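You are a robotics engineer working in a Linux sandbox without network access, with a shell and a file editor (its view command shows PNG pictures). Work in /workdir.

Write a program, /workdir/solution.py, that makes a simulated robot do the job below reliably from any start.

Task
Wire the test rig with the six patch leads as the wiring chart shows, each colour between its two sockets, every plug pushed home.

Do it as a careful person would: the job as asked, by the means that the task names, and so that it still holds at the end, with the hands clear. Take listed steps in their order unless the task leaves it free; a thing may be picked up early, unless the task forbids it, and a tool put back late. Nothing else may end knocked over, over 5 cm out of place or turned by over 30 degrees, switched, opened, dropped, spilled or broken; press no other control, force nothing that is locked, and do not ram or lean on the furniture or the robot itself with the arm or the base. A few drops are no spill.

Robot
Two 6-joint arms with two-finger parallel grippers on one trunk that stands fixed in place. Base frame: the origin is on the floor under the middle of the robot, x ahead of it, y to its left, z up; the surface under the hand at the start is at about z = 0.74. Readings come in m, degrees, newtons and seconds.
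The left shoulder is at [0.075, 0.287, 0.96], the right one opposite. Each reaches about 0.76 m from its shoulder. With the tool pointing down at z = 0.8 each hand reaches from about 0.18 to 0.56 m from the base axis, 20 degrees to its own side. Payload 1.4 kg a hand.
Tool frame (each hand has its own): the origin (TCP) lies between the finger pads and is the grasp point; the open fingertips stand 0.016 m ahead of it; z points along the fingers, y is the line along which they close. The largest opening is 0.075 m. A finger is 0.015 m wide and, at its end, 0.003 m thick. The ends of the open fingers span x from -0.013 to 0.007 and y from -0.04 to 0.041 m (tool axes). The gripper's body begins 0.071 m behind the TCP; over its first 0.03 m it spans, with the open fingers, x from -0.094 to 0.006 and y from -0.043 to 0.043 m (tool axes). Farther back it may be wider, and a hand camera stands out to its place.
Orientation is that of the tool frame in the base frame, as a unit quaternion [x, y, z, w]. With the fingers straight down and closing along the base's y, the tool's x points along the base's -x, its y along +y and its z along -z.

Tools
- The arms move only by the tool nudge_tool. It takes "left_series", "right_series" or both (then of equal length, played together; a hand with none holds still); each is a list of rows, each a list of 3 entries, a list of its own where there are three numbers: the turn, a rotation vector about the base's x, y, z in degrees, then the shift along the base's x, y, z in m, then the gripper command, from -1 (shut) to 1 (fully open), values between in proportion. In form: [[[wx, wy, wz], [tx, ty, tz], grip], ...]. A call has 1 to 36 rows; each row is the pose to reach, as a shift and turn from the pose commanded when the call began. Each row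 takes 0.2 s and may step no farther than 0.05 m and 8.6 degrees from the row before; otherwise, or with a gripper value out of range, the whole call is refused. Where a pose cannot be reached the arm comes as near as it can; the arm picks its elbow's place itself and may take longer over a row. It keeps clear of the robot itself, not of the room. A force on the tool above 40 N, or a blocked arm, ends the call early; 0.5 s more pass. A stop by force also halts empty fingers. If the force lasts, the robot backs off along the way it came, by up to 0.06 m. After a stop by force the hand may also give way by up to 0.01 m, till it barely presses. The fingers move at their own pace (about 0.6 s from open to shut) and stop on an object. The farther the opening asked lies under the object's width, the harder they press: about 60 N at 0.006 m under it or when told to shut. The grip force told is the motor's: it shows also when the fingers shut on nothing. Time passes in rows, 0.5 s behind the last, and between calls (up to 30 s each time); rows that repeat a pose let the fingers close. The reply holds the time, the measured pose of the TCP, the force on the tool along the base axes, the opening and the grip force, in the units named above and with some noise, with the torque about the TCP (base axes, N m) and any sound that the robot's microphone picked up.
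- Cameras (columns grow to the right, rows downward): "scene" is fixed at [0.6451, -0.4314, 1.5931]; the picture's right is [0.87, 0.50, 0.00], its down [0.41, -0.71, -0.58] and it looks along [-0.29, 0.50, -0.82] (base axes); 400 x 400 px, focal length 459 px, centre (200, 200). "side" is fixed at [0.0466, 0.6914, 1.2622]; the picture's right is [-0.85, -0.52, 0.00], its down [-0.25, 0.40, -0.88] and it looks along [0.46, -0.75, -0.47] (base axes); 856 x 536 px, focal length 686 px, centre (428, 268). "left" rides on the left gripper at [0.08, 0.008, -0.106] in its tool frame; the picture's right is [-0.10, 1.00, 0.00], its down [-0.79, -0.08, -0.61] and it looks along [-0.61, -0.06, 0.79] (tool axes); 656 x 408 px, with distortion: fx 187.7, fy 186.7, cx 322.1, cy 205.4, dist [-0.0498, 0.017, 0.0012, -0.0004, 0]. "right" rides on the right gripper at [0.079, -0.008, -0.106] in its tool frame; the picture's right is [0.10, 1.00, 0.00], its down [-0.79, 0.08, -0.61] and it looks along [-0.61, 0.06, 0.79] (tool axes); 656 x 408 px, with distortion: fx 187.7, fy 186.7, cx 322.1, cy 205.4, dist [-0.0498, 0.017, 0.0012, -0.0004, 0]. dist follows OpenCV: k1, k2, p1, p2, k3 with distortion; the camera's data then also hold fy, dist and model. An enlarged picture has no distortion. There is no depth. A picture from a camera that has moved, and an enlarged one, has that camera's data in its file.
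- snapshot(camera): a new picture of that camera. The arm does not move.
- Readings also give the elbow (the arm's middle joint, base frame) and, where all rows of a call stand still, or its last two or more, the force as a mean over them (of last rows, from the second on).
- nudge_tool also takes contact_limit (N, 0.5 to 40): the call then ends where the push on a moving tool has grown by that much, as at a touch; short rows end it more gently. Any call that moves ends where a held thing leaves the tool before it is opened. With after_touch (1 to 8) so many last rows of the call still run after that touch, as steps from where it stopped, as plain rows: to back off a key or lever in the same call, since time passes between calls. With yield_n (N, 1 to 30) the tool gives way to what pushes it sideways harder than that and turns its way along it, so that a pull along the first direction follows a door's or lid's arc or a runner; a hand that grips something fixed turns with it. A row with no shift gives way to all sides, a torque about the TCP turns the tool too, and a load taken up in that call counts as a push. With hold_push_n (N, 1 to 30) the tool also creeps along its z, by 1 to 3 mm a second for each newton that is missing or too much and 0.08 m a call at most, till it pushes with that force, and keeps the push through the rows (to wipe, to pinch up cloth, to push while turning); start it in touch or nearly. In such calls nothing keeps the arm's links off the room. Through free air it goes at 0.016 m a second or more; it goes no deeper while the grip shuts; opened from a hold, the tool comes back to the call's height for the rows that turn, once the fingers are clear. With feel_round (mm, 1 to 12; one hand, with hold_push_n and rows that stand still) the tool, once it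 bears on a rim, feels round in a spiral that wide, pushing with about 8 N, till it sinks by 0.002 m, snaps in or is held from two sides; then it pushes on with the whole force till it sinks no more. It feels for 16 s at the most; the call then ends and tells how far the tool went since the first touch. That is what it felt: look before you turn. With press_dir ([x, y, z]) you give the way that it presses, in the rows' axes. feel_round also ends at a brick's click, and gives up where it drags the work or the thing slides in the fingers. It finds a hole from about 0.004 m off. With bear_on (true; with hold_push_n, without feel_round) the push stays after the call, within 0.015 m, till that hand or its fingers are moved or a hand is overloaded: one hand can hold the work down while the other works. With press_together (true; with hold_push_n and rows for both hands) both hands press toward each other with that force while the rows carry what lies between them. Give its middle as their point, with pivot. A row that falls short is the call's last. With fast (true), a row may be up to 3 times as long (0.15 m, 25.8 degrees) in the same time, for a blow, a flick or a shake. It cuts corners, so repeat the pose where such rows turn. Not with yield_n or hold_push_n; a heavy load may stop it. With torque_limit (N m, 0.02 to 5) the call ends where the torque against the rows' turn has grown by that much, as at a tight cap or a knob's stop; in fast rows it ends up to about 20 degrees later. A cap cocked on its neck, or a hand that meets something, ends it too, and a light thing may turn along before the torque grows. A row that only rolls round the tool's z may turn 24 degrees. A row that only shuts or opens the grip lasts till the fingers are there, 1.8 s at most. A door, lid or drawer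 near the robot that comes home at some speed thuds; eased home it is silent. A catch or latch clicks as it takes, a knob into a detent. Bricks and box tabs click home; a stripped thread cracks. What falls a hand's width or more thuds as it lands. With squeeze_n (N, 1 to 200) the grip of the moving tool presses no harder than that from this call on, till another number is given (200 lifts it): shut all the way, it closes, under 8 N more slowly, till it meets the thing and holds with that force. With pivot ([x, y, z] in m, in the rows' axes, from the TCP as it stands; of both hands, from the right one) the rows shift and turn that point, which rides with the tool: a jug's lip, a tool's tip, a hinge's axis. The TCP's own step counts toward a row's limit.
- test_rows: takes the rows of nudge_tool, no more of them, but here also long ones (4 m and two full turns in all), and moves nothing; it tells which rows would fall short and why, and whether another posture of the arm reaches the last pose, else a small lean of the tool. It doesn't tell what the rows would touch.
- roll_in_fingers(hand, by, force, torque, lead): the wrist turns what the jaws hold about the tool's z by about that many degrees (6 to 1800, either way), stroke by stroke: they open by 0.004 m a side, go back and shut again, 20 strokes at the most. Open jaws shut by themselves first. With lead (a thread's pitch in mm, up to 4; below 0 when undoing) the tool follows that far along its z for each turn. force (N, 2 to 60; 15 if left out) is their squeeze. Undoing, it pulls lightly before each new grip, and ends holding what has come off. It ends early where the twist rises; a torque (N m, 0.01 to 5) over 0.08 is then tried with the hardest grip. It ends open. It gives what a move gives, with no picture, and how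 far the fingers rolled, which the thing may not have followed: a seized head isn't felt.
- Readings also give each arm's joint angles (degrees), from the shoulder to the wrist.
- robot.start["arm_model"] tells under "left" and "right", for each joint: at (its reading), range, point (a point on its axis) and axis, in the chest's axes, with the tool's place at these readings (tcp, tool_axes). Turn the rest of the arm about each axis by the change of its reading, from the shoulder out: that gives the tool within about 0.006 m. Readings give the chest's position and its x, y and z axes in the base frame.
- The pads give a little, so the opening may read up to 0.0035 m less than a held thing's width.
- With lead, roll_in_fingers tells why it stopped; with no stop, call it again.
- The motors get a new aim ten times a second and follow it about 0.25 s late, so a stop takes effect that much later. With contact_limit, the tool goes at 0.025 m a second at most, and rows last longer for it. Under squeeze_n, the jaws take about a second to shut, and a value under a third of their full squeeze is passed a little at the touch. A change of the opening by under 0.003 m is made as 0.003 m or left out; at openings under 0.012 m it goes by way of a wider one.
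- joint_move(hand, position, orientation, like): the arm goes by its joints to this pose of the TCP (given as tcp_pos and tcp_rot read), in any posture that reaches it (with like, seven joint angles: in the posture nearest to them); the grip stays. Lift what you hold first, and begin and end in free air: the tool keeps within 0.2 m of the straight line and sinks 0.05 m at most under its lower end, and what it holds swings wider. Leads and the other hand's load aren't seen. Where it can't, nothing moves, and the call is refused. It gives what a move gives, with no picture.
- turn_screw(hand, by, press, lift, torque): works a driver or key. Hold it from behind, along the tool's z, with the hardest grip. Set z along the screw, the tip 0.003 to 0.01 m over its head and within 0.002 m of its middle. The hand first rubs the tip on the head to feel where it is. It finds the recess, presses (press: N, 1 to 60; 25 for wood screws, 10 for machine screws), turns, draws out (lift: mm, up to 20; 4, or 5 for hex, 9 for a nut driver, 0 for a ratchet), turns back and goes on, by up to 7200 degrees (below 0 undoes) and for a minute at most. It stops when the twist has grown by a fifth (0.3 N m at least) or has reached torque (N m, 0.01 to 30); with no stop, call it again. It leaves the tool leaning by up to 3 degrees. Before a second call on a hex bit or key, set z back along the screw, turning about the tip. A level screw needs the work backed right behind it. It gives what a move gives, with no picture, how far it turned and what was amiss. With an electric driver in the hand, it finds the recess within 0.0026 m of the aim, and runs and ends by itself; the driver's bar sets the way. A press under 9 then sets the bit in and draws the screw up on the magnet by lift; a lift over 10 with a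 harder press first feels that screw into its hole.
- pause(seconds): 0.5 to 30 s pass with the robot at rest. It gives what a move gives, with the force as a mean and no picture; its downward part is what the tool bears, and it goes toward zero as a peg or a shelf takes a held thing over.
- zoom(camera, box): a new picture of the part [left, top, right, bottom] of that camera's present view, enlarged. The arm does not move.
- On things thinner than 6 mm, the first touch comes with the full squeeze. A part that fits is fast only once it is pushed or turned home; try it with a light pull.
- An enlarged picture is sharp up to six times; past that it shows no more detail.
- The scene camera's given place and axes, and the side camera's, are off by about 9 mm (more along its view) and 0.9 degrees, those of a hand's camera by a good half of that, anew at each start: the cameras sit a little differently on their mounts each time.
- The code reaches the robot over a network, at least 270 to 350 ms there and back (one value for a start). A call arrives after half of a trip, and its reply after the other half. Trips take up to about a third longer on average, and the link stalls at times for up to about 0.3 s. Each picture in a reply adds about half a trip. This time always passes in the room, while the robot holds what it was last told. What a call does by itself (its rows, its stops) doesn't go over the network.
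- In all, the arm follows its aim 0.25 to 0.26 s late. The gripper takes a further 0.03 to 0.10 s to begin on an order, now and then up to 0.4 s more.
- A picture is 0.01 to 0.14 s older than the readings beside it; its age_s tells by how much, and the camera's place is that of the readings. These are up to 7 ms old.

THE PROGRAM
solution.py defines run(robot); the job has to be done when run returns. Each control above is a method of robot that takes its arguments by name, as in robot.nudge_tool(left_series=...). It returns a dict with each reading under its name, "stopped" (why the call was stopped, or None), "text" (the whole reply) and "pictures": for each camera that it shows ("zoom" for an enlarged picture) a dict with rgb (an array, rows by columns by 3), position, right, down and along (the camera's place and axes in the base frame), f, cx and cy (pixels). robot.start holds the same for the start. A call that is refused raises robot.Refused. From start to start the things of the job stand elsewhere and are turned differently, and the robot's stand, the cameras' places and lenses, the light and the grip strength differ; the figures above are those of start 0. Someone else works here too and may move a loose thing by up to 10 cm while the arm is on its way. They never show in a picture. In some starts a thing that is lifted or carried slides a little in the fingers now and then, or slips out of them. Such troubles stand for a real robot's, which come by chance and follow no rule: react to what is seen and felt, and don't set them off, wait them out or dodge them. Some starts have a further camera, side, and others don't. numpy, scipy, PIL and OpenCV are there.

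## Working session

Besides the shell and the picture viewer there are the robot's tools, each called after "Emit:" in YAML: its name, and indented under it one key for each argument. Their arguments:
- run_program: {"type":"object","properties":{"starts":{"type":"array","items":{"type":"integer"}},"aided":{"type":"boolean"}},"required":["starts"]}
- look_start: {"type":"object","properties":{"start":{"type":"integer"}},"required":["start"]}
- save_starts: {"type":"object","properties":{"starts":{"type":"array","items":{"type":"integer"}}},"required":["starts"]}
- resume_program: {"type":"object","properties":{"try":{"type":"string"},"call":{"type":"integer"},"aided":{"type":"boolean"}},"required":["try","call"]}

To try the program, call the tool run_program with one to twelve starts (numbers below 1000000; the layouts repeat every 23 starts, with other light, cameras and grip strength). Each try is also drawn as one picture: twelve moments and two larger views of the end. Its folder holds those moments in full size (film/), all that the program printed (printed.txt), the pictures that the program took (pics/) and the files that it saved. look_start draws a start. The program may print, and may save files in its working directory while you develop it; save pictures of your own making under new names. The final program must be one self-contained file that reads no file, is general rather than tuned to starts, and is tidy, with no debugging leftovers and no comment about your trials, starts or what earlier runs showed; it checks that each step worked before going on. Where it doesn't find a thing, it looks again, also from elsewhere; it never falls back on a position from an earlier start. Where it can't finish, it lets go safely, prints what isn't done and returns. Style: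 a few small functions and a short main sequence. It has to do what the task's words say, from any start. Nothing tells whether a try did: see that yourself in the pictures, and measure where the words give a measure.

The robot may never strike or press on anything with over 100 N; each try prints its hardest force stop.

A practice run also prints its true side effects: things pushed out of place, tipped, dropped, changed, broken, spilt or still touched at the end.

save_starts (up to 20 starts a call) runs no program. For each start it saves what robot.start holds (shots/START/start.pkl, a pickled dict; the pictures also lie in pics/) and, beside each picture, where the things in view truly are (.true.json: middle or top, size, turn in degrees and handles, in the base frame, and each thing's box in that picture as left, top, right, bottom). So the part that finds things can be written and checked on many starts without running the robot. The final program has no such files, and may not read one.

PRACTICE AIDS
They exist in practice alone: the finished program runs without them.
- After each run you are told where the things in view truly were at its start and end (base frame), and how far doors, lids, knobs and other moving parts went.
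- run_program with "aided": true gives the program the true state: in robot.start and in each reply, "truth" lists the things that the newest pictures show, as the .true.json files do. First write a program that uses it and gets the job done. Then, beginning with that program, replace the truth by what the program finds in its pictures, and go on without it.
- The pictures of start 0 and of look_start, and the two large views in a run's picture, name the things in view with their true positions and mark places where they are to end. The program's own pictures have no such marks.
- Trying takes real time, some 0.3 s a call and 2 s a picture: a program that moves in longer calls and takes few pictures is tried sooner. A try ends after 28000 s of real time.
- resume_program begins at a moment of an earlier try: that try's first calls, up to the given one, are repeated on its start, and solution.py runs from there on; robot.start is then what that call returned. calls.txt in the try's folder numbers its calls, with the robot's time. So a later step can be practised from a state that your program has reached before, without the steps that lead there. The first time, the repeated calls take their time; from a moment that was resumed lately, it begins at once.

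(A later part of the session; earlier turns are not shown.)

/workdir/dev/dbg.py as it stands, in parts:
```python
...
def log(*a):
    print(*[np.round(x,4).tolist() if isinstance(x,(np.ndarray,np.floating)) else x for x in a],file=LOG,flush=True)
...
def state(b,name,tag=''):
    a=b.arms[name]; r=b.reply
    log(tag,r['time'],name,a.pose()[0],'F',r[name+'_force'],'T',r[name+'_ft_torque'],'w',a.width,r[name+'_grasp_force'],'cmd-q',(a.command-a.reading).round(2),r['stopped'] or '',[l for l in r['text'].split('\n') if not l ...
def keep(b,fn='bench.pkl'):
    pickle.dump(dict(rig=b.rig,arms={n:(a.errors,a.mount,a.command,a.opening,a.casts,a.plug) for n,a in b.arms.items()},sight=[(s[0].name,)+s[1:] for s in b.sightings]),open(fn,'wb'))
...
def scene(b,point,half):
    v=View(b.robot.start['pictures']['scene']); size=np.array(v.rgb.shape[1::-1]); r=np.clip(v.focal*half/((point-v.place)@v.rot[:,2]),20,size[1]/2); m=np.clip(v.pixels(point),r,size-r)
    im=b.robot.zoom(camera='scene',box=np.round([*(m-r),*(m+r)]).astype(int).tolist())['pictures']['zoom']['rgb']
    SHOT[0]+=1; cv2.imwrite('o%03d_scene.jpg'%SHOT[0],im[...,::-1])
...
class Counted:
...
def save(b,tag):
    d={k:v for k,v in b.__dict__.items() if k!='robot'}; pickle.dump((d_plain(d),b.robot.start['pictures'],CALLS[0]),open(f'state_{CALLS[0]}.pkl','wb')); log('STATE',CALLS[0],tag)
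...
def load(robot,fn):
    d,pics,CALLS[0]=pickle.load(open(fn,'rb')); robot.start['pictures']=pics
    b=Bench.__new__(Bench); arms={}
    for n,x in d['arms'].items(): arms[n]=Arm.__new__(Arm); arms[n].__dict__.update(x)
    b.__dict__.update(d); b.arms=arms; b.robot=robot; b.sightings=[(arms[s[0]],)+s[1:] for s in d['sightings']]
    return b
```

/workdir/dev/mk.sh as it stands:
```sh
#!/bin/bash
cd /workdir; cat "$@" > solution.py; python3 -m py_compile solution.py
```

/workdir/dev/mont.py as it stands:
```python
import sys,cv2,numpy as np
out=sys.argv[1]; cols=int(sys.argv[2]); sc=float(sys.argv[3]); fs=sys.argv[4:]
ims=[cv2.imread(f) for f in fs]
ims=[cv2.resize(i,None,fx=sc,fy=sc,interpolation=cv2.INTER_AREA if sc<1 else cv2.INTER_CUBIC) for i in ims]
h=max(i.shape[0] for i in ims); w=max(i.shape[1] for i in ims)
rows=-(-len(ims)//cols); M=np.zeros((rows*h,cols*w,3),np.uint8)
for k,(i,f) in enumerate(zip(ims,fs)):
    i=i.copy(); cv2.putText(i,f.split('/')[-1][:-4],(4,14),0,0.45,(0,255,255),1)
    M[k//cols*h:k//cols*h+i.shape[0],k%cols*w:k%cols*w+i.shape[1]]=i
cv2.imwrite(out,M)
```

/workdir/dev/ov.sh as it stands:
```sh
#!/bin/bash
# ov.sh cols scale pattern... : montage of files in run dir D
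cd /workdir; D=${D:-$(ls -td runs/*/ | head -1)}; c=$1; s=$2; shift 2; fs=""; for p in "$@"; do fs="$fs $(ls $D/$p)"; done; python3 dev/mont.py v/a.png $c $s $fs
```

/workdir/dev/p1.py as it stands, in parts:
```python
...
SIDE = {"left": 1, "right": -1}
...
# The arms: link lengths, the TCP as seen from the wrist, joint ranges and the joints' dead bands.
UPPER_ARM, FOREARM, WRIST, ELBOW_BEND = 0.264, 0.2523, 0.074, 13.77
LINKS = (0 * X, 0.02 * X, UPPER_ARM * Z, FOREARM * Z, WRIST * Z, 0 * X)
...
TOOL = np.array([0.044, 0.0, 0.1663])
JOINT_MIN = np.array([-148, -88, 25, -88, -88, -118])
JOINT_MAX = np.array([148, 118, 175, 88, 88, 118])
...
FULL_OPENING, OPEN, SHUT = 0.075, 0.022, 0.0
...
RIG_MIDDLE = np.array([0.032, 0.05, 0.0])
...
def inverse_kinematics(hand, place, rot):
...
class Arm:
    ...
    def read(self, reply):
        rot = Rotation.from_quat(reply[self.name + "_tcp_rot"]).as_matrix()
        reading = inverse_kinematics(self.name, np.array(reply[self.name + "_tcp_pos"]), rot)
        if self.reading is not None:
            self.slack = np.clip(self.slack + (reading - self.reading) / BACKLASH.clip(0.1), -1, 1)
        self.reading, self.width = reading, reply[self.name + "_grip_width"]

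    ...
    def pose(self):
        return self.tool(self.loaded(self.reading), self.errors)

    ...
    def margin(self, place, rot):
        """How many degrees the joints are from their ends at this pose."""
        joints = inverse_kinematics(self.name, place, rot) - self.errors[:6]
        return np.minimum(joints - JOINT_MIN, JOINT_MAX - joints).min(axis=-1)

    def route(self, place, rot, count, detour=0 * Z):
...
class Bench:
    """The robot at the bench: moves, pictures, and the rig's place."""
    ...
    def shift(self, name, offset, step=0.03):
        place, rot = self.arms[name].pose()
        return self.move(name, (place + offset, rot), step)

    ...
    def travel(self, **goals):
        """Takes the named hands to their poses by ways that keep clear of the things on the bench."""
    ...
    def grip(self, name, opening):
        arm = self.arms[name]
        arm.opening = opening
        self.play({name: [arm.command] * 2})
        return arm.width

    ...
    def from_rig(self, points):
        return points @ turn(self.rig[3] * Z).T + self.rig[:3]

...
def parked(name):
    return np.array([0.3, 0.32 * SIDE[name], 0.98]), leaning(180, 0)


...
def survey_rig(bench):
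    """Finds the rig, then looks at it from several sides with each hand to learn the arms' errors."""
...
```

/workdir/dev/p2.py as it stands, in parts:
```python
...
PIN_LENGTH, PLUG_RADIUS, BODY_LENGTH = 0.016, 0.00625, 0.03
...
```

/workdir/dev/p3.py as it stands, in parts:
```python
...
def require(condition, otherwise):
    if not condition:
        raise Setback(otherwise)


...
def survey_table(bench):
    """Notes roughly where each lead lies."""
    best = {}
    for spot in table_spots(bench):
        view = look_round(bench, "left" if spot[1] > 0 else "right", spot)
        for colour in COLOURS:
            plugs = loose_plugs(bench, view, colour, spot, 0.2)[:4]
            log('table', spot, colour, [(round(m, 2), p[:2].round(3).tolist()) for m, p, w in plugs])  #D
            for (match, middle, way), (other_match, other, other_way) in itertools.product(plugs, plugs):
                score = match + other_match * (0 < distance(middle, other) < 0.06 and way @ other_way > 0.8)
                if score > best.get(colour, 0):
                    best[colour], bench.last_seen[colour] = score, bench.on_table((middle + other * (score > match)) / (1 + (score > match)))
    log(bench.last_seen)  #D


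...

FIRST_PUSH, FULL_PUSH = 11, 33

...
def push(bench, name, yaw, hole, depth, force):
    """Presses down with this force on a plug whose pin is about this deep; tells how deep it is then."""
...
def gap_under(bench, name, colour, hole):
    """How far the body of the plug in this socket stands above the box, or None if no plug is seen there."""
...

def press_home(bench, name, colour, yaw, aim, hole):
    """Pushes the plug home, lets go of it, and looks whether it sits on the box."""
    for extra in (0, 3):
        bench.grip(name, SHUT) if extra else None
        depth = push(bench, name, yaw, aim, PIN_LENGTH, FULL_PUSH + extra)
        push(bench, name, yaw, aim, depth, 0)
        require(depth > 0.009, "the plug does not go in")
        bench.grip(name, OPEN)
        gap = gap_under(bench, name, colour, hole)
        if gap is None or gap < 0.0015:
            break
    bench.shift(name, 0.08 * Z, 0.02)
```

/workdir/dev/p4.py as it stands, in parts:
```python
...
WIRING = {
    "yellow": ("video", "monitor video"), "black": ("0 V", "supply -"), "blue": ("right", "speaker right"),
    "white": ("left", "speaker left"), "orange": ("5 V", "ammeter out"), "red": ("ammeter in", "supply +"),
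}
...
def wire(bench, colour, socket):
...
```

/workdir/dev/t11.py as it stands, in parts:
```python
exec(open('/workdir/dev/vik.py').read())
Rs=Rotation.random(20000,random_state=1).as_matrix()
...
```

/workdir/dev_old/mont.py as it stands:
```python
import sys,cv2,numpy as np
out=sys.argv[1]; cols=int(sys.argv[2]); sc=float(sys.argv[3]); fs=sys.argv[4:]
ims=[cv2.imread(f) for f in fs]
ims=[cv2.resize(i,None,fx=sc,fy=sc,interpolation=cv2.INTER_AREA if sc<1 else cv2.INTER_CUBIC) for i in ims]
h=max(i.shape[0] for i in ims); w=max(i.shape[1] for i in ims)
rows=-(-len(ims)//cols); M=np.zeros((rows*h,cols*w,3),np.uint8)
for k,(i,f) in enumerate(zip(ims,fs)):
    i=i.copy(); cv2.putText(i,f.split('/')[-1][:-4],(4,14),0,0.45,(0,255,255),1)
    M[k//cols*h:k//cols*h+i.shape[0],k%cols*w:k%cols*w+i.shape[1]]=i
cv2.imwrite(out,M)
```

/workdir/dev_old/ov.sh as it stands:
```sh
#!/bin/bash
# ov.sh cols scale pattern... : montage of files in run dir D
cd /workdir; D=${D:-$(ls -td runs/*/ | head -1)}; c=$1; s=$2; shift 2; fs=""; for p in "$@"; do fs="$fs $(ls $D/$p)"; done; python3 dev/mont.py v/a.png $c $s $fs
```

View /workdir/v/a.png

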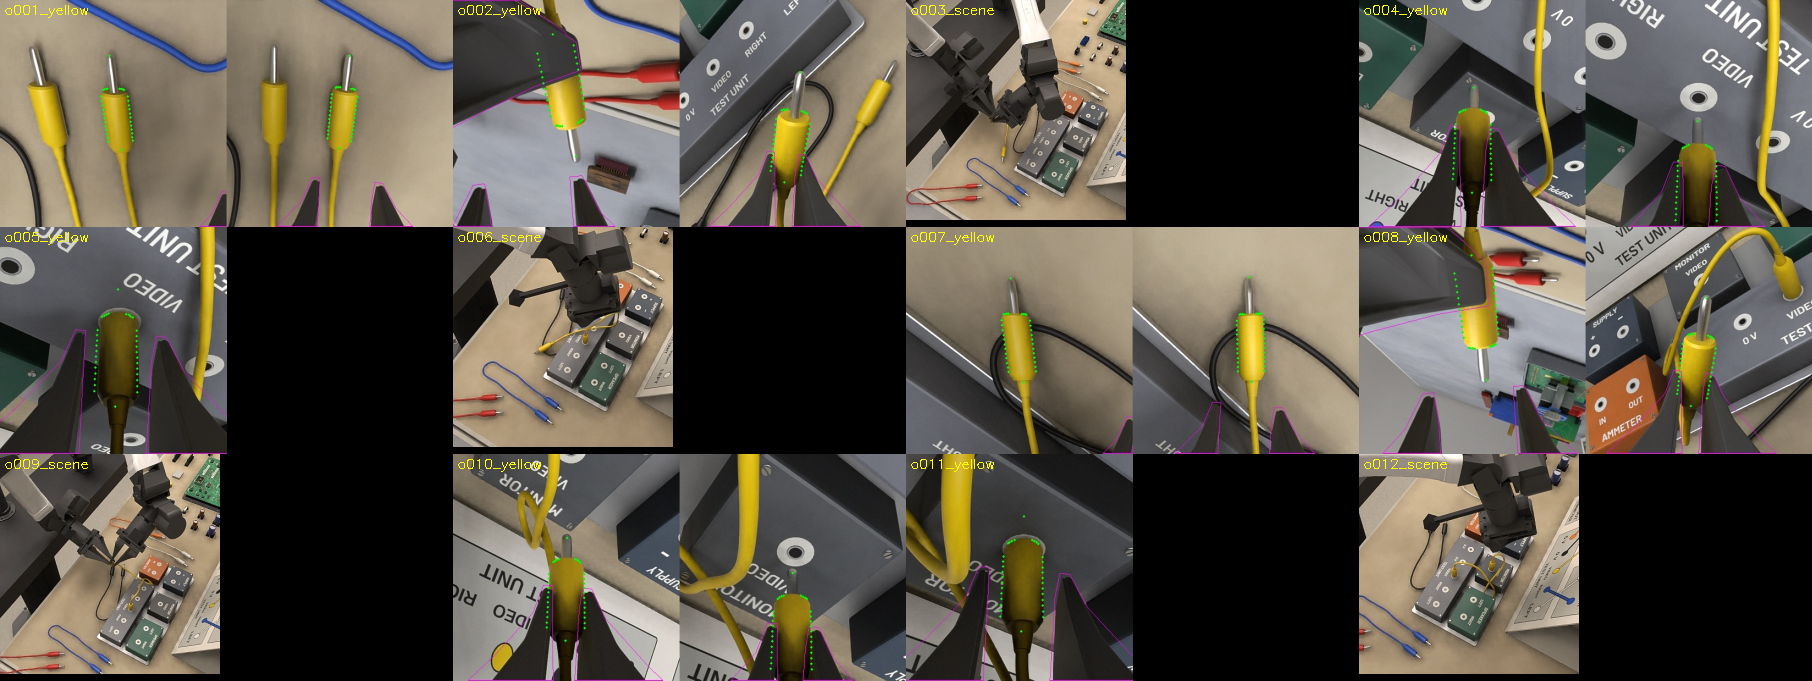

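```bash
cd /workdir
cat > dev/ed.py <<'E'
def edit(fn,*pairs):
    fn='/workdir/dev/'+fn; s=open(fn).read()
    for a,b in zip(pairs[::2],pairs[1::2]):
        assert s.count(a)==1,(s.count(a),a)
        s=s.replace(a,b)
    open(fn,'w').write(s)
def between(fn,start,end,new):
    fn='/workdir/dev/'+fn; s=open(fn).read()
    a=s.index(start); b=s.index(end,a) if end else len(s)
    open(fn,'w').write(s[:a]+new+s[b:])
E
cat > dev/r.sh <<'E'
#!/bin/bash
# r.sh [state.pkl] [sockets...] : build a dev solution that resumes from a state (or '-' for a fresh start)
cd /workdir; S=$1; shift
cat > /tmp/m.py <<EOF


def run(robot):
    robot=Counted(robot); np.set_printoptions(suppress=True,precision=3,linewidth=200,legacy='1.25')
    if '$S'=='-':
        b=Bench(robot); log('calib',survey_rig(b),b.rig); survey_table(b); save(b,'surveyed')
    else: b=load(robot,'/workdir/runs/$S')
    left=${1:-12}
    for colour in WIRING:
        for socket in WIRING[colour]:
            if socket not in b.wired and left:
                wire(b,colour,socket); save(b,socket); left-=1
    if left or len(b.wired)==12: finish(b)
EOF
dev/mk.sh dev/p1.py dev/p2.py dev/p3.py dev/p4.py dev/dbg.py /tmp/m.py
E
chmod +x dev/r.sh; python3 - <<'E'
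import sys; sys.path.insert(0,'/workdir/dev')
from ed import *
edit('p1.py','''        """How many degrees the joints are from their ends at this pose."""
        joints = inverse_kinematics(self.name, place, rot) - self.errors[:6]
        return np.minimum(joints - JOINT_MIN, JOINT_MAX - joints).min(axis=-1)
''','''        """How many degrees the joints are from their ends, or the wrist from the trunk, at this pose."""
        joints = inverse_kinematics(self.name, place, rot) - self.errors[:6]
        from_trunk = np.linalg.norm((place - rot @ (TOOL + WRIST * Z))[..., :2], axis=-1) - TRUNK_RADIUS
        return np.minimum(np.minimum(joints - JOINT_MIN, JOINT_MAX - joints).min(axis=-1), 400 * from_trunk)
''','UPPER_ARM, FOREARM, WRIST, ELBOW_BEND = 0.264, 0.2523, 0.074, 13.77','UPPER_ARM, FOREARM, WRIST, ELBOW_BEND, TRUNK_RADIUS = 0.264, 0.2523, 0.074, 13.77, 0.125')
between('p3.py','def press_home',None,'''def press_home(bench, name, colour, yaw, aim, hole):
    """Pushes the plug till it snaps home, lets go of it, and looks whether it sits on the box."""
    for force in PUSHES:
        depth = push(bench, name, yaw, aim, PIN_LENGTH, force)
        if "snap" in bench.reply["text"] or depth < 0.006:
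            break
    push(bench, name, yaw, aim, min(depth, PIN_LENGTH - 0.002), 0)
    require(depth > 0.009, "the plug does not go in")
    bench.grip(name, OPEN)
    gap = gap_under(bench, name, colour, hole)
    bench.shift(name, 0.08 * Z, 0.02)
''')
edit('p3.py','FIRST_PUSH, FULL_PUSH = 11, 33','FIRST_PUSH, PUSHES = 11, (24, 29, 33, 37, 43)',
"            log('table', spot, colour, [(round(m, 2), p[:2].round(3).tolist()) for m, p, w in plugs])  #D\n","")
open('/workdir/dev/p4.py','a').write('''

def finish(bench):
    bench.travel(**{name: parked(name) for name in SIDE})
    scene(bench, bench.from_rig(RIG_MIDDLE), 0.2)  #D
''')
E
dev/r.sh 018_start0/state_135.pkl
```

```text
(no output)
```

Emit:
resume_program:
  try: "018_start0"
  call: 135
  aided: true

```text
start 0: the program ran to its end; ended at 1941 s after 1052 calls; force stops 1, the hardest at 40 N; side effects: none; picture: runs/019_start0/film.png
truly, at the start (base frame, m): red patch lead middle [0.254, -0.335, 0.742]; red plug middle [0.354, -0.288, 0.746], turned 124.0 degrees; red plug middle [0.335, -0.259, 0.746], turned 124.0 degrees; orange patch lead middle [0.279, 0.238, 0.742]; orange plug middle [0.39, 0.243, 0.746], turned 101.0 degrees; orange plug middle [0.383, 0.276, 0.746], turned 101.0 degrees; black patch lead middle [0.371, -0.047, 0.744]; black plug middle [0.353, 0.063, 0.746], turned -157.0 degrees; black plug middle [0.322, 0.049, 0.746], turned -157.0 degrees; yellow patch lead middle [0.298, -0.048, 0.742]; yellow plug middle [0.319, -0.157, 0.746], turned 20.0 degrees; yellow plug middle [0.351, -0.145, 0.746], turned 20.0 degrees; white patch lead middle [0.397, 0.208, 0.742]; white plug middle [0.501, 0.18, 0.746], turned 78.0 degrees; white plug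 middle [0.508, 0.214, 0.746], turned 78.0 degrees; blue patch lead middle [0.347, -0.213, 0.742]
truly, at the end (base frame, m): red patch lead middle [0.349, 0.043, 0.791]; red plug middle [0.327, -0.076, 0.746], turned 89.0 degrees; red plug middle [0.448, 0.118, 0.783], turned 149.0 degrees; orange patch lead middle [0.4, 0.028, 0.809]; orange plug middle [0.448, 0.082, 0.783], turned 106.0 degrees; orange plug middle [0.345, 0.096, 0.746], turned 44.0 degrees; black patch lead middle [0.422, -0.072, 0.791]; black plug middle [0.392, 0.034, 0.746], turned -175.0 degrees; black plug middle [0.448, -0.021, 0.783], turned -164.0 degrees; yellow patch lead middle [0.511, -0.032, 0.797]; yellow plug middle [0.448, -0.06, 0.783], turned -39.0 degrees; yellow plug middle [0.512, -0.004, 0.783], turned 48.0 degrees; white patch lead middle [0.19, -0.056, 0.74]; white plug middle [0.256, 0.029, 0.746], turned 138.0 degrees; white plug middle [0.298, -0.05, 0.747], turned 93.0 degrees; blue patch lead middle [0.376, -0.108, 0.781]
black plug for 0 V: the pin did not find the socket
black plug for supply -: the fingers missed the plug
black plug for supply -: what was seen is no plug
black plug for supply -: what was seen is no plug
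black plug for supply -: what was seen is no plug
blue plug for speaker right: what was seen is no plug
blue plug for speaker right: the plug is not where it was seen
blue plug for speaker right: the plug is not where it was seen
blue plug for speaker right: what was seen is no plug
white plug for left: what was seen is no plug
white plug for left: the fingers missed the plug
white plug for left: what was seen is no plug
white plug for left: the fingers missed the plug
white plug for speaker left: the fingers missed the plug
white plug for speaker left: what was seen is no plug
white plug for speaker left: the plug is not where it was seen
white plug for speaker left: what was seen is no plug
orange plug for 5 V: the plug was missed in changing the grip
orange plug for 5 V: the helping hand missed the plug
orange plug for 5 V: the helping hand missed the plug
orange plug for 5 V: what was seen is no plug
orange plug for ammeter out: the plug is not where it was seen
orange plug for ammeter out: the plug is not where it was seen
orange plug for ammeter out: the helping hand missed the plug
red plug for ammeter in: the fingers missed the plug
red plug for ammeter in: the pin did not find the socket
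red plug for supply +: the plug was missed in changing the grip
red plug for supply +: the fingers missed the plug
red plug for supply +: no loose plug was found
red plug for supply +: the fingers missed the plug
```

```bash
cd /workdir; grep -v "options\|STATE\|meeting" runs/019_start0/log.txt | cut -c1-170 | head -90; ls runs/019_start0/o*.jpg | wc -l
```

```text
== 255.7 black 0 V left 0.0838 20 150 [0.4433, -0.0242, 0.7769]
  located [0.3154, 0.0515, 0.7461] [-0.3963, 0.9177, 0.0267] up -0.0011 0.875 1.0
  grasp left 0.0 [0.3255, 0.0281, 0.7564] 91.5283
  shut 275.1 [-0.9651, 0.4989, 0.718] 0.0105
  held [-0.5767, 0.3115, -0.9864] slant 91.5 92.2 y 0.0012 0.4792 0.625
  vise 290.6 [0.0019] [0.0008, 0.0, 0.0097] 0.0105
  regrip 301.5 [0.0033] [-2.8357, -0.0, 1.2893] 0.0105
  held [0.0693, 0.5724, 0.2988] slant 20.0 19.9 y 0.0 0.1042 0.75
  ring [0.2086, 0.5275, 0.0] 0.9233999848365784
  down [0.0022] [-1.7646, 0.7128, 1.2208]
  push 321.9 11 [-3.3811, 1.4283, 2.1147] [3.3, -2.1, 14.8] 0.0105
  push 324.8 0 [-2.1706, 0.8422, 1.6294] [1.0, -0.7, 0.9] 0.0105
  held [0.0146, 0.0084, 0.0519] slant 19.9 19.9 y 0.0002 0.0833 1.0
  ring [0.2372, -0.57, 0.0] 0.8137000203132629
  down [0.0008] [3.3369, 0.3194, 1.3956]
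  push 334.2 11 [-0.8489, 1.3115, 2.2093] [-0.7, 0.6, 12.7] 0.0105
  push 337.1 0 [0.0725, 0.7383, 1.7672] [0.9, -1.3, -0.6] 0.0105
  held [-0.0303, -0.1505, 0.0315] slant 19.9 19.9 y 0.0001 0.125 1.0
  ring [-0.5188, 0.3233, 0.0] 0.9182000160217285
  down [0.0008] [-3.2438, 0.4154, 1.253]
  push 345.4 11 [-1.6732, 1.5148, 1.9912] [2.0, -2.3, 14.8] 0.0105
  push 348.2 0 [0.2197, 0.6854, 1.5719] [-3.0, 2.7, -0.6] 0.0105
  held [-0.009, 0.1751, 0.0415] slant 19.9 19.9 y 0.0003 0.125 1.0
  ring [0.1955, -0.5385, 0.0] 0.8712999820709229
  down [0.0013] [-1.2305, 2.5177, 1.0678]
  push 357.6 11 [-2.8317, 1.2165, 2.1692] [2.3, -1.0, 14.5] 0.0105
  push 360.4 0 [-1.2572, 0.9489, 1.454] [-1.8, 2.5, -1.0] 0.0105
  held [-0.0348, -0.0873, 0.0665] slant 19.9 19.8 y -0.0 0.1667 1.0
  ring [0.4641, 0.0675, 0.0] 0.8206999897956848
  down [0.0006] [0.8178, -2.7929, 1.2811]
  push 368.6 11 [-0.2296, 1.1762, 1.8025] [0.3, 0.5, 13.3] 0.0105
  push 371.4 0 [0.8877, 0.1923, 1.435] [-1.6, 1.4, -0.9] 0.0105
  held [-0.0311, 0.0182, 0.0711] slant 19.8 19.7 y 0.0001 0.1667 1.0
  ring [1.5424, -0.8573, 0.0] 0.8241000175476074
  down [0.0015] [6.4325, 0.3593, 1.0357]
  push 380.8 11 [-0.9085, 1.6161, 1.9232] [0.2, -0.9, 13.3] 0.0105
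  push 383.6 0 [0.3943, 0.6533, 1.5763] [-0.3, -0.4, -0.5] 0.0105
  held [-0.0358, -0.0714, 0.0088] slant 19.7 19.6 y -0.0001 0.125 1.0
  ring [-1.4844, 1.2589, 0.0] 0.9164999723434448
  down [0.0026] [-7.8226, -0.295, 1.2397]
  push 393.1 11 [-2.9316, 0.8327, 1.8274] [-3.1, 2.2, 12.1] 0.0105
  push 396.0 0 [-1.7412, -0.3339, 1.39] [-1.8, 2.0, -0.9] 0.0105
SETBACK 396.0 the pin did not find the socket
  lay down left 0.0 [0.2832, 0.12, 0.7472] [-0.5686, -0.0001, -0.8226]
== 410.0 black 0 V left 0.0838 20 150 [0.4433, -0.0242, 0.7769]
  located [0.2803, 0.1377, 0.7464] [-0.7697, 0.638, 0.0233] up -0.0008 0.5833 0.8125
  grasp left 0.0 [0.2999, 0.1214, 0.7568] 91.3367
  shut 426.0 [-1.0196, 1.2378, 0.419] 0.0113
  held [-1.7833, 0.2804, -1.182] slant 91.4 92.3 y 0.0007 0.4167 0.8125
  vise 440.0 [0.0012] [-0.0011, 0.0, 0.0096] 0.0111
  regrip 450.2 [0.004] [-2.5946, -0.0, 2.3278] 0.0111
  held [0.0161, 0.9902, -0.0128] slant 20.0 20.0 y -0.0009 0.1042 0.6875
  ring [-0.02, 0.0964, 0.0] 0.9218999743461609
  down [0.0021] [1.4626, -0.0101, -2.5]
  push 470.2 11 [-0.3061, 0.6337, -8.7711] [2.4, -2.6, 10.7] 0.0111
NOTE 472.7 None ['heard: snap']
  push 472.7 24 [2.0727, 0.8175, -15.2387] [1.0, -2.3, 24.5] 0.0111
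  push 475.8 0 [1.298, -0.0692, -14.1582] [0.1, 0.4, 0.6] 0.0111
  gap [-0.0657, -0.1026, 0.3633] 0.625 1.0
== 479.8 black supply - left 0.054 20 160 [0.5077, 0.0786, 0.7769]
  located [0.3905, 0.036, 0.7472] [-0.1443, 0.9871, -0.0701] up 0.0 0.75 0.6875
  grasp left 1.1476 [0.3939, 0.0128, 0.7599] 95.9809
  shut 503.2 [6.9328, 2.6088, 31.6018] 0.0
SETBACK 506.6 the fingers missed the plug
== 512.7 black supply - left 0.054 20 160 [0.5077, 0.0786, 0.7769]
  located [0.4885, 0.1317, 0.7479] [0.0403, 0.9988, -0.0286] up 0.0007 0.3542 0.8125
SETBACK 529.8 what was seen is no plug
== 537.4 black supply - left 0.054 20 160 [0.5077, 0.0786, 0.7769]
  located [0.4897, 0.0289, 0.7562] [0.1264, 0.9916, -0.0288] up 0.009 0.3333 0.5
SETBACK 554.6 what was seen is no plug
== 561.6 black supply - left 0.054 20 160 [0.5077, 0.0786, 0.7769]
  located [0.5305, -0.0391, 0.7472] [-0.1458, -0.9893, -0.005] up -0.0 0.3125 0.375
SETBACK 580.8 what was seen is no plug
== 588.0 blue right right 0.0581 20 200 [0.443, -0.1022, 0.7769]
  located [0.4592, -0.2126, 0.7452] [0.9936, -0.1125, 0.0074] up -0.002 0.7292 0.9375
  grasp right 0.075 [0.4303, -0.2093, 0.7551] -60.4244
  shut 608.4 [-1.3649, 0.7804, 2.912] 0.0103
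  held [-1.0775, -0.0274, -0.2676] slant -61.0 -60.8 y 0.0007 0.3542 0.75
  vise 623.9 [0.003] [-0.0034, -0.0, 0.0105] 0.0105
  regrip 633.5 [0.0014] [0.4265, -0.0, 0.9844] 0.0107
  held [-0.4739, 0.3717, -0.4494] slant 20.0 19.6 y 0.0001 0.25 1.0
  ring [-0.3167, -0.5019, 0.0] 0.4812999963760376
  down [0.0025] [-0.2199, 0.3712, -2.9018]
  push 652.9 11 [-1.4382, -0.2859, -9.4872] [1.7, 0.0, 8.7] 0.0107
NOTE 655.4 None ['heard: snap']
  push 655.4 24 [0.9683, 0.0865, -17.401] [-0.8, 0.3, 23.4] 0.0107
  push 658.3 0 [-0.2597, 0.7603, -15.2329] [1.1, 1.1, 0.1] 0.0107
  gap [0.1046, -0.1609, 0.5111] 0.4583 1.0
== 662.7 blue speaker right right 0.0337 20 200 [0.5069, -0.1374, 0.7769]
  located [0.3956, -0.235, 0.7462] [0.3365, -0.9415, 0.0197] up -0.001 0.5 0.5
143
```

```bash
cd /workdir; ls -l --time-style=+%H:%M:%S runs/018_start0/state* runs/019_start0/state* runs/019_start0/film.png runs/018_start0/film.png | awk '{print $6,$7}' | sort; ls -l --time-style=+%H:%M:%S solution.py; grep -v "options\|STATE\|meeting\|ring\|gap\|push.* 0 \[" runs/019_start0/log.txt | cut -c1-150 | tail -n +68 | head -150
```

```text
00:00:00 runs/018_start0/film.png
00:00:00 runs/019_start0/film.png
05:31:54 runs/018_start0/state_47.pkl
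05:33:47 runs/018_start0/state_91.pkl
05:35:24 runs/018_start0/state_135.pkl
05:48:22 runs/019_start0/state_277.pkl
05:49:47 runs/019_start0/state_332.pkl
05:51:55 runs/019_start0/state_377.pkl
05:53:12 runs/019_start0/state_447.pkl
05:54:41 runs/019_start0/state_524.pkl
05:55:48 runs/019_start0/state_592.pkl
05:59:25 runs/019_start0/state_704.pkl
06:03:37 runs/019_start0/state_871.pkl
06:14:08 runs/019_start0/state_1090.pkl
06:17:07 runs/019_start0/state_1185.pkl
-rw-r--r-- 1 agent agent 59696 05:36:23 solution.py
  push 655.4 24 [0.9683, 0.0865, -17.401] [-0.8, 0.3, 23.4] 0.0107
== 662.7 blue speaker right right 0.0337 20 200 [0.5069, -0.1374, 0.7769]
  located [0.3956, -0.235, 0.7462] [0.3365, -0.9415, 0.0197] up -0.001 0.5 0.5
SETBACK 673.4 what was seen is no plug
== 680.6 blue speaker right right 0.0337 20 200 [0.5069, -0.1374, 0.7769]
SETBACK 704.1 the plug is not where it was seen
== 710.8 blue speaker right right 0.0337 20 200 [0.5069, -0.1374, 0.7769]
SETBACK 733.7 the plug is not where it was seen
== 740.5 blue speaker right right 0.0337 20 200 [0.5069, -0.1374, 0.7769]
  located [0.3557, 0.409, 0.7454] [0.0059, 0.9997, 0.0231] up -0.0018 0.5 0.8125
SETBACK 768.6 what was seen is no plug
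== 775.7 white left right 0.0421 20 200 [0.4429, -0.1412, 0.7769]
  located [0.5085, 0.2095, 0.7474] [0.9786, -0.2057, 0.0038] up 0.0002 0.75 1.0
  grasp left 0.075 [0.48, 0.2155, 0.7573] -60.2202
  shut 791.1 [-1.2384, 0.7379, 1.2137] 0.0103
  lay down left 0.03 [0.2832, -0.12, 0.7472] [0.866, -0.5, -0.0]
NOTE 798.4 None ["left hand out of reach, approached as far as the arm can: row 1 (row 1: the arm would meet the robot's body; short by 0.005 m and 0.
  located [0.2689, -0.0775, 0.7475] [-0.9665, 0.2567, -0.0032] up 0.0003 0.4583 0.5625
SETBACK 815.5 what was seen is no plug
== 822.5 white left right 0.0421 20 200 [0.4429, -0.1412, 0.7769]
  located [0.2552, 0.0323, 0.747] [0.6371, 0.7707, 0.0084] up -0.0002 0.7292 0.5625
  grasp right 0.075 [0.2366, 0.0099, 0.7568] -60.4806
NOTE 836.3 None ["right hand out of reach, approached as far as the arm can: row 1 (row 1: the arm would meet the robot's body; short by 0.011 m and 0
NOTE 837.4 None ["right hand out of reach, approached as far as the arm can: row 1 (row 1: the arm would meet the robot's body; short by 0.015 m and 1
NOTE 838.4 None ["right hand out of reach, approached as far as the arm can: row 1 (row 1: the arm would meet the robot's body; short by 0.015 m and 1
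NOTE 839.5 None ["right hand out of reach, approached as far as the arm can: row 1 (row 1: the arm would meet the robot's body; short by 0.011 m and 1
  shut 841.0 [-2.3902, -0.3701, 54.174] 0.0
SETBACK 844.2 the fingers missed the plug
NOTE 847.5 None ['left hand out of reach, approached as far as the arm can: row 3 (row 3: joint 4 at its end (1 is at the shoulder); short by 0.007 m 
== 850.3 white left right 0.0421 20 200 [0.4429, -0.1412, 0.7769]
NOTE 863.3 None ["right hand out of reach, approached as far as the arm can: row 2 (row 2: the arm would meet the robot's body; short by 0.026 m and 0
  located [0.1983, 0.276, 0.7424] [0.0061, 0.9999, 0.0142] up -0.0048 0.5 0.125
SETBACK 863.3 what was seen is no plug
== 870.4 white left right 0.0421 20 200 [0.4429, -0.1412, 0.7769]
  located [0.2553, 0.0327, 0.7475] [0.6305, 0.7758, -0.0239] up 0.0003 0.6042 1.0
  grasp right 0.075 [0.2369, 0.0101, 0.7581] -58.63
NOTE 887.1 None ["right hand out of reach, approached as far as the arm can: row 1 (row 1: the arm would meet the robot's body; short by 0.014 m and 1
NOTE 888.1 None ["right hand out of reach, approached as far as the arm can: row 1 (row 1: the arm would meet the robot's body; short by 0.015 m and 1
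NOTE 889.2 None ["right hand out of reach, approached as far as the arm can: row 1 (row 1: the arm would meet the robot's body; short by 0.016 m and 1
NOTE 890.3 None ["right hand out of reach, approached as far as the arm can: row 1 (row 1: the arm would meet the robot's body; short by 0.012 m and 1
  shut 891.8 [1.0086, -0.3347, 56.5923] 0.0
SETBACK 894.9 the fingers missed the plug
== 901.0 white speaker left right 0.0497 20 200 [0.507, -0.0934, 0.7769]
  located [0.255, 0.0334, 0.7465] [0.6348, 0.7727, -0.003] up -0.0006 0.6458 0.8125
  grasp right 0.075 [0.2365, 0.0109, 0.7566] -59.8297
NOTE 920.3 None ["right hand out of reach, approached as far as the arm can: row 1 (row 1: the arm would meet the robot's body; short by 0.015 m and 1
NOTE 921.4 None ["right hand out of reach, approached as far as the arm can: row 1 (row 1: the arm would meet the robot's body; short by 0.015 m and 1
NOTE 922.5 None ["right hand out of reach, approached as far as the arm can: row 1 (row 1: the arm would meet the robot's body; short by 0.015 m and 1
NOTE 923.5 None ["right hand out of reach, approached as far as the arm can: row 1 (row 1: the arm would meet the robot's body; short by 0.011 m and 1
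  shut 925.0 [0.109, -2.3842, 55.2796] 0.0
SETBACK 928.2 the fingers missed the plug
== 934.2 white speaker left right 0.0497 20 200 [0.507, -0.0934, 0.7769]
NOTE 949.8 None ["left hand out of reach, approached as far as the arm can: row 10 (row 10: the arm would meet the robot's body; short by 0.015 m and 
  located [0.199, 0.4791, 0.7398] [0.0022, 0.9999, 0.0118] up -0.0074 0.5 0.0
SETBACK 952.0 what was seen is no plug
== 959.0 white speaker left right 0.0497 20 200 [0.507, -0.0934, 0.7769]
SETBACK 972.0 the plug is not where it was seen
== 978.8 white speaker left right 0.0497 20 200 [0.507, -0.0934, 0.7769]
NOTE 998.1 None ["left hand out of reach, approached as far as the arm can: row 2 (row 2: the arm would meet the robot's body; short by 0.02 m and 0.0
  located [0.1979, 0.2401, 0.7414] [-0.0053, -0.9999, 0.0129] up -0.0058 0.5 0.25
SETBACK 998.1 what was seen is no plug
== 1005.2 orange 5 V left 0.0719 20 150 [0.4434, 0.0148, 0.7769]
  located [0.3836, 0.2742, 0.7468] [0.9763, 0.2164, 0.0078] up -0.0004 0.6875 1.0
  grasp left 0.075 [0.3552, 0.2679, 0.7566] -60.4471
  shut 1023.6 [0.5928, 0.6012, 1.8633] 0.0103
NOTE 1027.1 None ["left hand out of reach, approached as far as the arm can: row 5 (row 5: the arm would meet the robot's body; short by 0.026 m and 5
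  held [-2.7528, 3.2353, 1.2485] slant -60.0 -59.8 y 0.0007 0.2917 0.6875
  vise 1040.2 [0.0023] [0.0006, 0.0, 0.0117] 0.0103
NOTE 1045.1 None ['right hand out of reach, approached as far as the arm can: row 10 (row 10: joint 6 at its end (1 is at the shoulder); short by 0.00
NOTE 1046.2 None ['right hand out of reach, approached as far as the arm can: row 1 (row 1: joint 6 at its end (1 is at the shoulder); short by 0.015 
NOTE 1047.3 None ['right hand out of reach, approached as far as the arm can: row 1 (row 1: joint 6 at its end (1 is at the shoulder); short by 0.015 
NOTE 1048.4 None ['right hand out of reach, approached as far as the arm can: row 1 (row 1: joint 6 at its end (1 is at the shoulder); short by 0.015 
  regrip 1050.0 [0.0337] [-32.6937, -0.0, -3.4068] 0.0
SETBACK 1050.0 the plug was missed in changing the grip
  lay down right 0.03 [0.2832, -0.12, 0.7472] [0.866, -0.5, 0.0]
== 1065.6 orange 5 V left 0.0719 20 150 [0.4434, 0.0148, 0.7769]
  located [0.2826, 0.0965, 0.7464] [0.6596, 0.7512, 0.0262] up -0.0008 0.7292 0.625
  grasp left 0.0 [0.2658, 0.0773, 0.7567] 91.502
  shut 1085.7 [0.1456, -0.249, 0.8977] 0.0105
  held [-1.4342, 0.4919, -0.6122] slant 92.0 92.6 y 0.0016 0.3333 0.5
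  vise 1102.8 [0.0558] [-0.0339, 0.0, -0.0184] 0.0
SETBACK 1102.8 the helping hand missed the plug
  lay down left 0.0 [0.2832, 0.12, 0.7472] [-1.0, 0.0016, -0.0]
== 1120.5 orange 5 V left 0.0719 20 150 [0.4434, 0.0148, 0.7769]
  located [0.3126, 0.1469, 0.7463] [-0.5353, 0.8444, 0.0233] up -0.0009 0.5833 0.75
  grasp left 0.0 [0.3262, 0.1254, 0.7567] 91.3338
  shut 1138.4 [-0.2634, 0.2613, 0.6765] 0.0105
  held [-0.561, 0.5895, -0.8675] slant 91.9 92.9 y 0.0 0.3333 0.5
  vise 1157.3 [0.0548] [-0.034, 0.0, -0.017] 0.0
SETBACK 1157.3 the helping hand missed the plug
  lay down left 0.0 [0.2832, 0.12, 0.7472] [-1.0, 0.0, -0.0]
== 1175.0 orange 5 V left 0.0719 20 150 [0.4434, 0.0148, 0.7769]
  located [0.3063, 0.1432, 0.7465] [-0.6538, 0.7563, 0.025] up -0.0007 0.5208 0.875
SETBACK 1186.0 what was seen is no plug
== 1193.4 orange ammeter out left 0.0498 20 150 [0.4437, 0.0788, 0.7769]
SETBACK 1209.1 the plug is not where it was seen
== 1216.1 orange ammeter out left 0.0498 20 150 [0.4437, 0.0788, 0.7769]
SETBACK 1232.4 the plug is not where it was seen
== 1239.3 orange ammeter out left 0.0498 20 150 [0.4437, 0.0788, 0.7769]
  located [0.2597, -0.1381, 0.747] [-0.0331, -0.9994, -0.0036] up -0.0001 0.5833 1.0
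  grasp left 0.075 [0.2607, -0.109, 0.7572] -59.7932
  shut 1269.6 [-0.3133, -1.2108, 1.84] 0.0103
  held [-2.2323, 0.939, 1.2435] slant -59.2 -58.3 y 0.0005 0.2708 0.25
  vise 1289.0 [0.0546] [-0.0274, 0.0, -0.0238] 0.0
SETBACK 1289.0 the helping hand missed the plug
  lay down left 0.03 [0.2832, 0.12, 0.7472] [0.866, 0.5, -0.0]
NOTE 1299.9 None ["left hand out of reach, approached as far as the arm can: row 1 (row 1: the arm would meet the robot's body; short by 0.01 m and 0.
== 1303.1 orange ammeter out right 0.0825 20 220 [0.4437, 0.0788, 0.7769]
NOTE 1314.8 None ["right hand out of reach, approached as far as the arm can: row 11 (row 11: the arm would meet the robot's body; short by 0.008 m an
  located [0.3094, 0.1417, 0.7454] [0.5821, 0.8131, -0.0104] up -0.0018 0.75 0.5625
  grasp right 0.075 [0.2925, 0.118, 0.7557] -59.4028
  shut 1326.2 [0.5661, 2.695, 2.0904] 0.0107
  held [-0.8701, -2.4439, 0.1722] slant -57.9 -58.2 y 0.0033 0.375 0.625
  vise 1340.7 [0.0046] [-0.0051, -0.0, 0.011] 0.0107
  regrip 1351.9 [0.0046] [3.7563, -0.0, 2.6006] 0.0105
  held [-0.7144, 0.5758, -0.8361] slant 20.0 19.5 y -0.0009 0.4167 0.6875
  down [0.0064] [4.4656, 2.9068, -0.5243]
  push 1372.2 11 [2.7022, 0.9052, 0.2127] [-1.9, -2.0, 14.6] 0.0105
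  held [0.1917, -0.029, 0.4503] slant 19.5 19.6 y -0.001 0.375 0.5
  down [0.0044] [3.1722, 2.6793, -1.1579]
  push 1384.7 11 [-2.2055, 0.4937, -0.478] [1.5, 2.1, 16.2] 0.0105
  held [-0.0669, 0.0566, -0.0606] slant 19.6 19.5 y -0.0012 0.375 0.25
  down [0.0067] [2.7892, 1.5903, -1.1032]
  push 1397.4 11 [4.2106, 0.492, -0.4279] [1.0, 1.4, 16.2] 0.0105
  held [0.2352, -0.0241, 0.4594] slant 19.6 19.7 y -0.0011 0.2917 0.25
  down [0.0048] [2.9634, 1.9723, -1.5587]
  push 1409.9 11 [1.2342, -1.1385, -0.2471] [1.8, 2.2, 16.1] 0.0105
  held [1.083, 0.1169, 2.7773] slant 19.6 19.7 y 0.0002 0.375 0.25
  down [0.0067] [4.9267, -1.2111, -1.6629]
  push 1422.5 11 [2.8892, 0.6011, -0.5507] [-0.8, -1.1, 13.7] 0.0105
  held [1.0642, -0.1916, 2.7931] slant 19.6 19.6 y -0.0028 0.375 0.25
  down [0.0031] [5.6399, 0.9655, -0.6266]
  push 1435.0 11 [-2.3099, 0.4903, -0.4425] [1.2, 2.4, 16.1] 0.0105
  held [-0.1268, 0.0857, -0.1659] slant 19.6 19.5 y -0.0009 0.375 0.5
  down [0.0083] [-0.9529, -0.1764, -5.3107]
  push 1447.6 11 [3.5501, -1.1363, -11.1299] [-2.1, -1.5, 11.8] 0.0105
NOTE 1449.4 stopped in row 5 (right hand): the force on the tool passed its limit at 40 N (the readings are from after the stop); the commanded pose i
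  push 1449.4 24 [5.6436, -1.5302, -16.4727] [-0.8, -1.7, 2.1] 0.0105
NOTE 1451.3 None ['stops so far: 1, the hardest at 40 N']
NOTE 1452.8 None ['stops so far: 1, the hardest at 40 N']
NOTE 1455.4 None ['stops so far: 1, the hardest at 40 N']
== 1455.4 red ammeter in left 0.0688 20 170 [0.4438, 0.1148, 0.7769]
NOTE 1459.5 None ['stops so far: 1, the hardest at 40 N']
NOTE 1462.5 None ['stops so far: 1, the hardest at 40 N']
NOTE 1464.4 None ['stops so far: 1, the hardest at 40 N']
  located [0.3342, -0.2581, 0.7465] [0.8285, 0.56, 0.0029] up -0.0007 1.0 1.0
  grasp right 0.075 [0.31, -0.2744, 0.7564] -60.1652
NOTE 1467.1 None ['stops so far: 1, the hardest at 40 N']
NOTE 1468.4 None ['stops so far: 1, the hardest at 40 N']
NOTE 1469.8 None ['stops so far: 1, the hardest at 40 N']
```

```bash
cd /workdir; ls runs/019_start0/ | grep jpg | head -50 | tr '\n' ' '; python3 - <<'E'
s=open('/workdir/dev/dbg.py').read()
s=s.replace("('left_','right_','chest','time','left joints','right joints'))]\n","('left_','right_','chest','time','left joints','right joints','stops so far'))]\n")
open('/workdir/dev/dbg.py','w').write(s)
E
D=runs/019_start0 dev/ov.sh 4 0.55 o005*.jpg o02[0-9]*.jpg o03[0-6]*.jpg
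```

```text
o001_black.jpg o002_black.jpg o003_scene.jpg o004_black.jpg o005_scene.jpg o006_black.jpg o007_scene.jpg o008_black.jpg o009_scene.jpg o010_black.jpg o011_scene.jpg o012_black.jpg o013_scene.jpg o014_black.jpg o015_scene.jpg o016_black.jpg o017_scene.jpg o018_scene.jpg o019_black.jpg o020_black.jpg o021_scene.jpg o022_black.jpg o023_black.jpg o024_scene.jpg o025_black.jpg o026_scene.jpg o027_black.jpg o028_scene.jpg o029_black.jpg o030_scene.jpg o031_black.jpg o032_scene.jpg o033_blue.jpg o034_blue.jpg o035_scene.jpg o036_blue.jpg o037_blue.jpg o038_scene.jpg o039_blue.jpg o040_scene.jpg o041_scene.jpg o042_scene.jpg o043_blue.jpg o044_scene.jpg o045_white.jpg o046_white.jpg o047_scene.jpg o048_white.jpg o049_scene.jpg o050_white.jpg 
```

View /workdir/v/a.png

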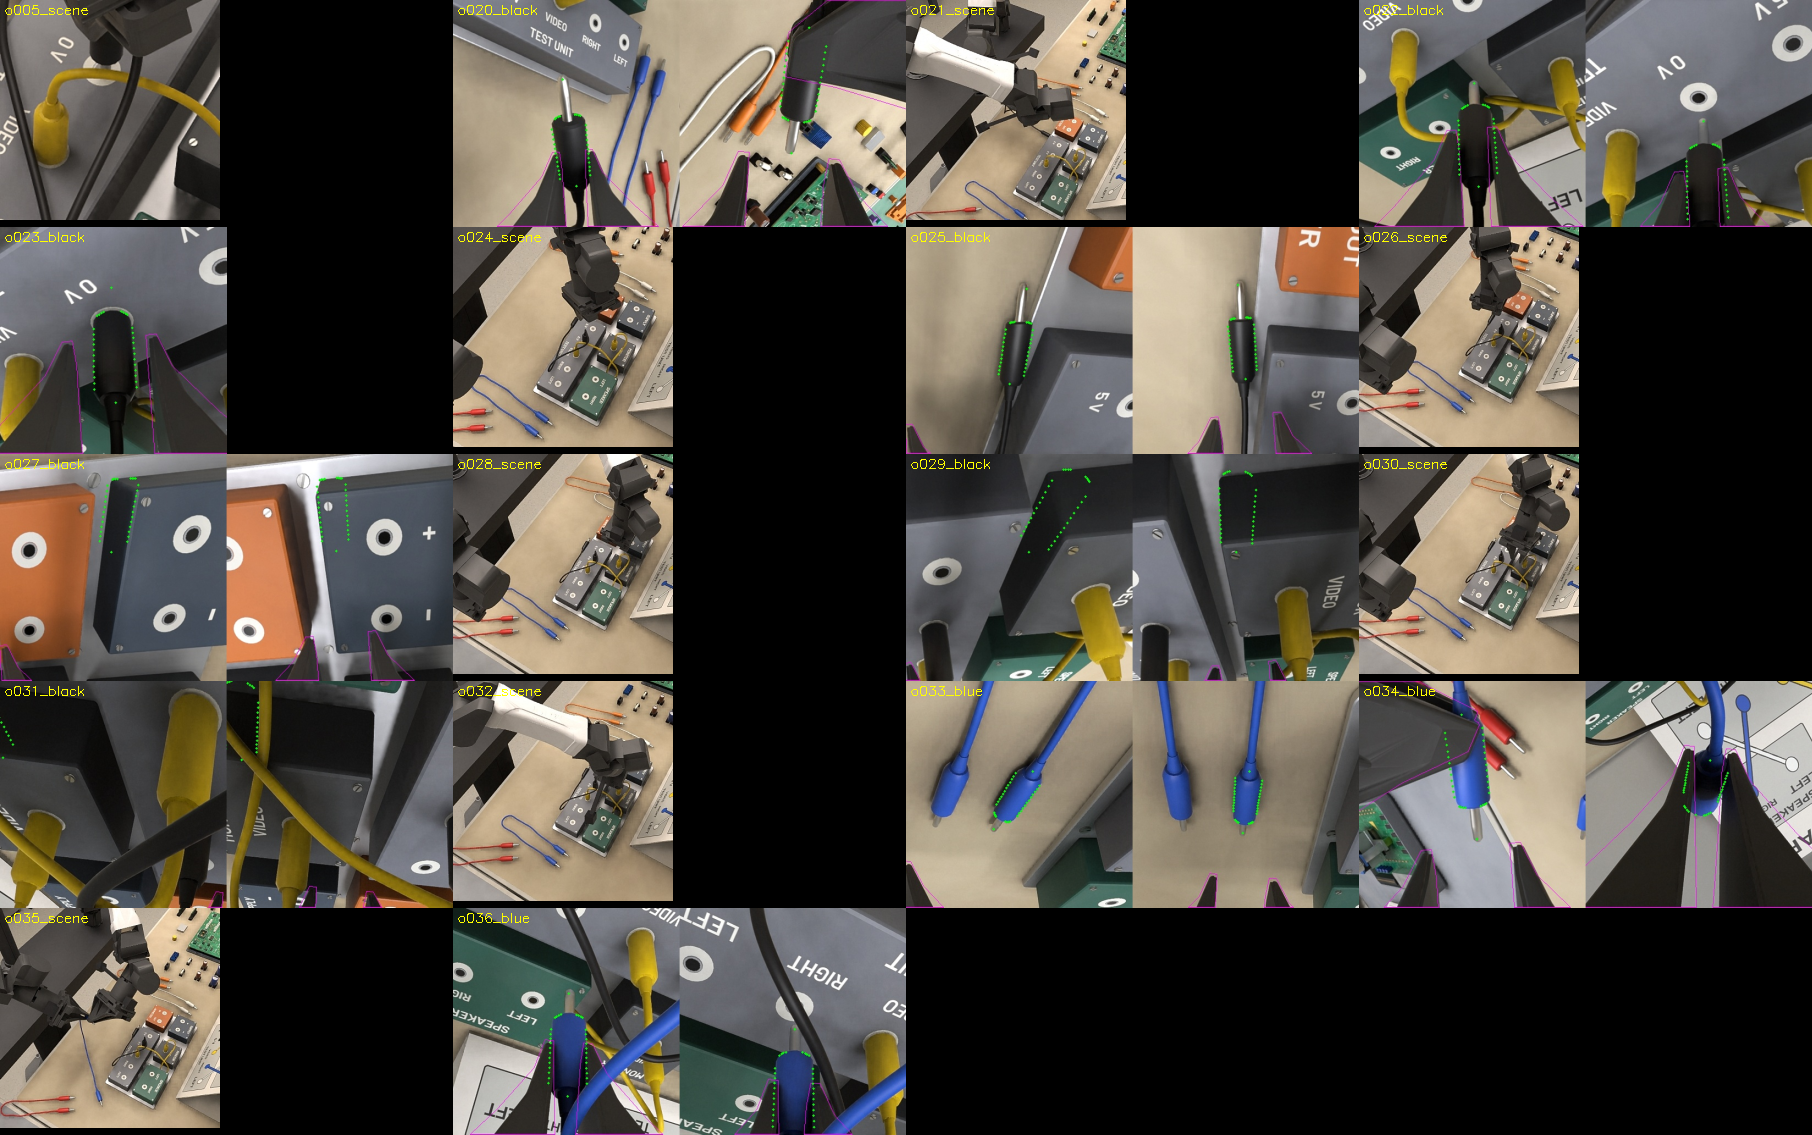

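```bash
cd /workdir; D=runs/019_start0 dev/ov.sh 4 0.5 o039*.jpg o043*.jpg o04[5-8]*.jpg o06[3-9]*.jpg o07[0-8]*.jpg o143*; grep -n "meeting\|NO ROUTE" runs/019_start0/log.txt | cut -c1-150 | tail -14
```

```text
6:  meeting 0.1711 [0.2833, -0.0242, 0.88] [0.31, 0.0, 0.9] [0.5693, -0.4777, -0.6691] -1
52:  meeting 0.1711 [0.2833, -0.0242, 0.88] [0.31, 0.0, 0.9] [0.5693, -0.4777, -0.6691] -1
89:  meeting 0.1329 [0.283, -0.1022, 0.88] [0.28, -0.08, 0.9] [0.7881, 0.2868, -0.5446] -1
199:  meeting 0.0773 [0.2834, 0.0148, 0.88] [0.28, 0.0, 0.87] [0.7912, -0.4568, -0.4067] 1
215:  meeting 0.1293 [0.2834, 0.0148, 0.88] [0.28, 0.04, 0.9] [0.5693, -0.4777, -0.6691] -1
225:  meeting 0.1293 [0.2834, 0.0148, 0.88] [0.28, 0.04, 0.9] [0.5693, -0.4777, -0.6691] -1
248:  meeting 0.0815 [0.2837, 0.0788, 0.88] [0.28, 0.08, 0.9] [0.8259, -0.1456, -0.5446] 1
261:  meeting 0.0429 [0.2837, 0.0788, 0.88] [0.28, 0.08, 0.87] [0.4821, 0.4045, -0.7771] -1
361:  meeting 0.1003 [0.2838, 0.1148, 0.88] [0.28, 0.12, 0.9] [0.6983, -0.2542, -0.6691] -1
487:  meeting 0.1083 [0.2838, 0.1148, 0.88] [0.28, 0.12, 0.9] [0.6436, -0.3716, -0.6691] 1
587:  meeting 0.1857 [0.3478, 0.1146, 0.88] [0.37, 0.08, 0.9] [0.6998, -0.5872, -0.4067] 1
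```

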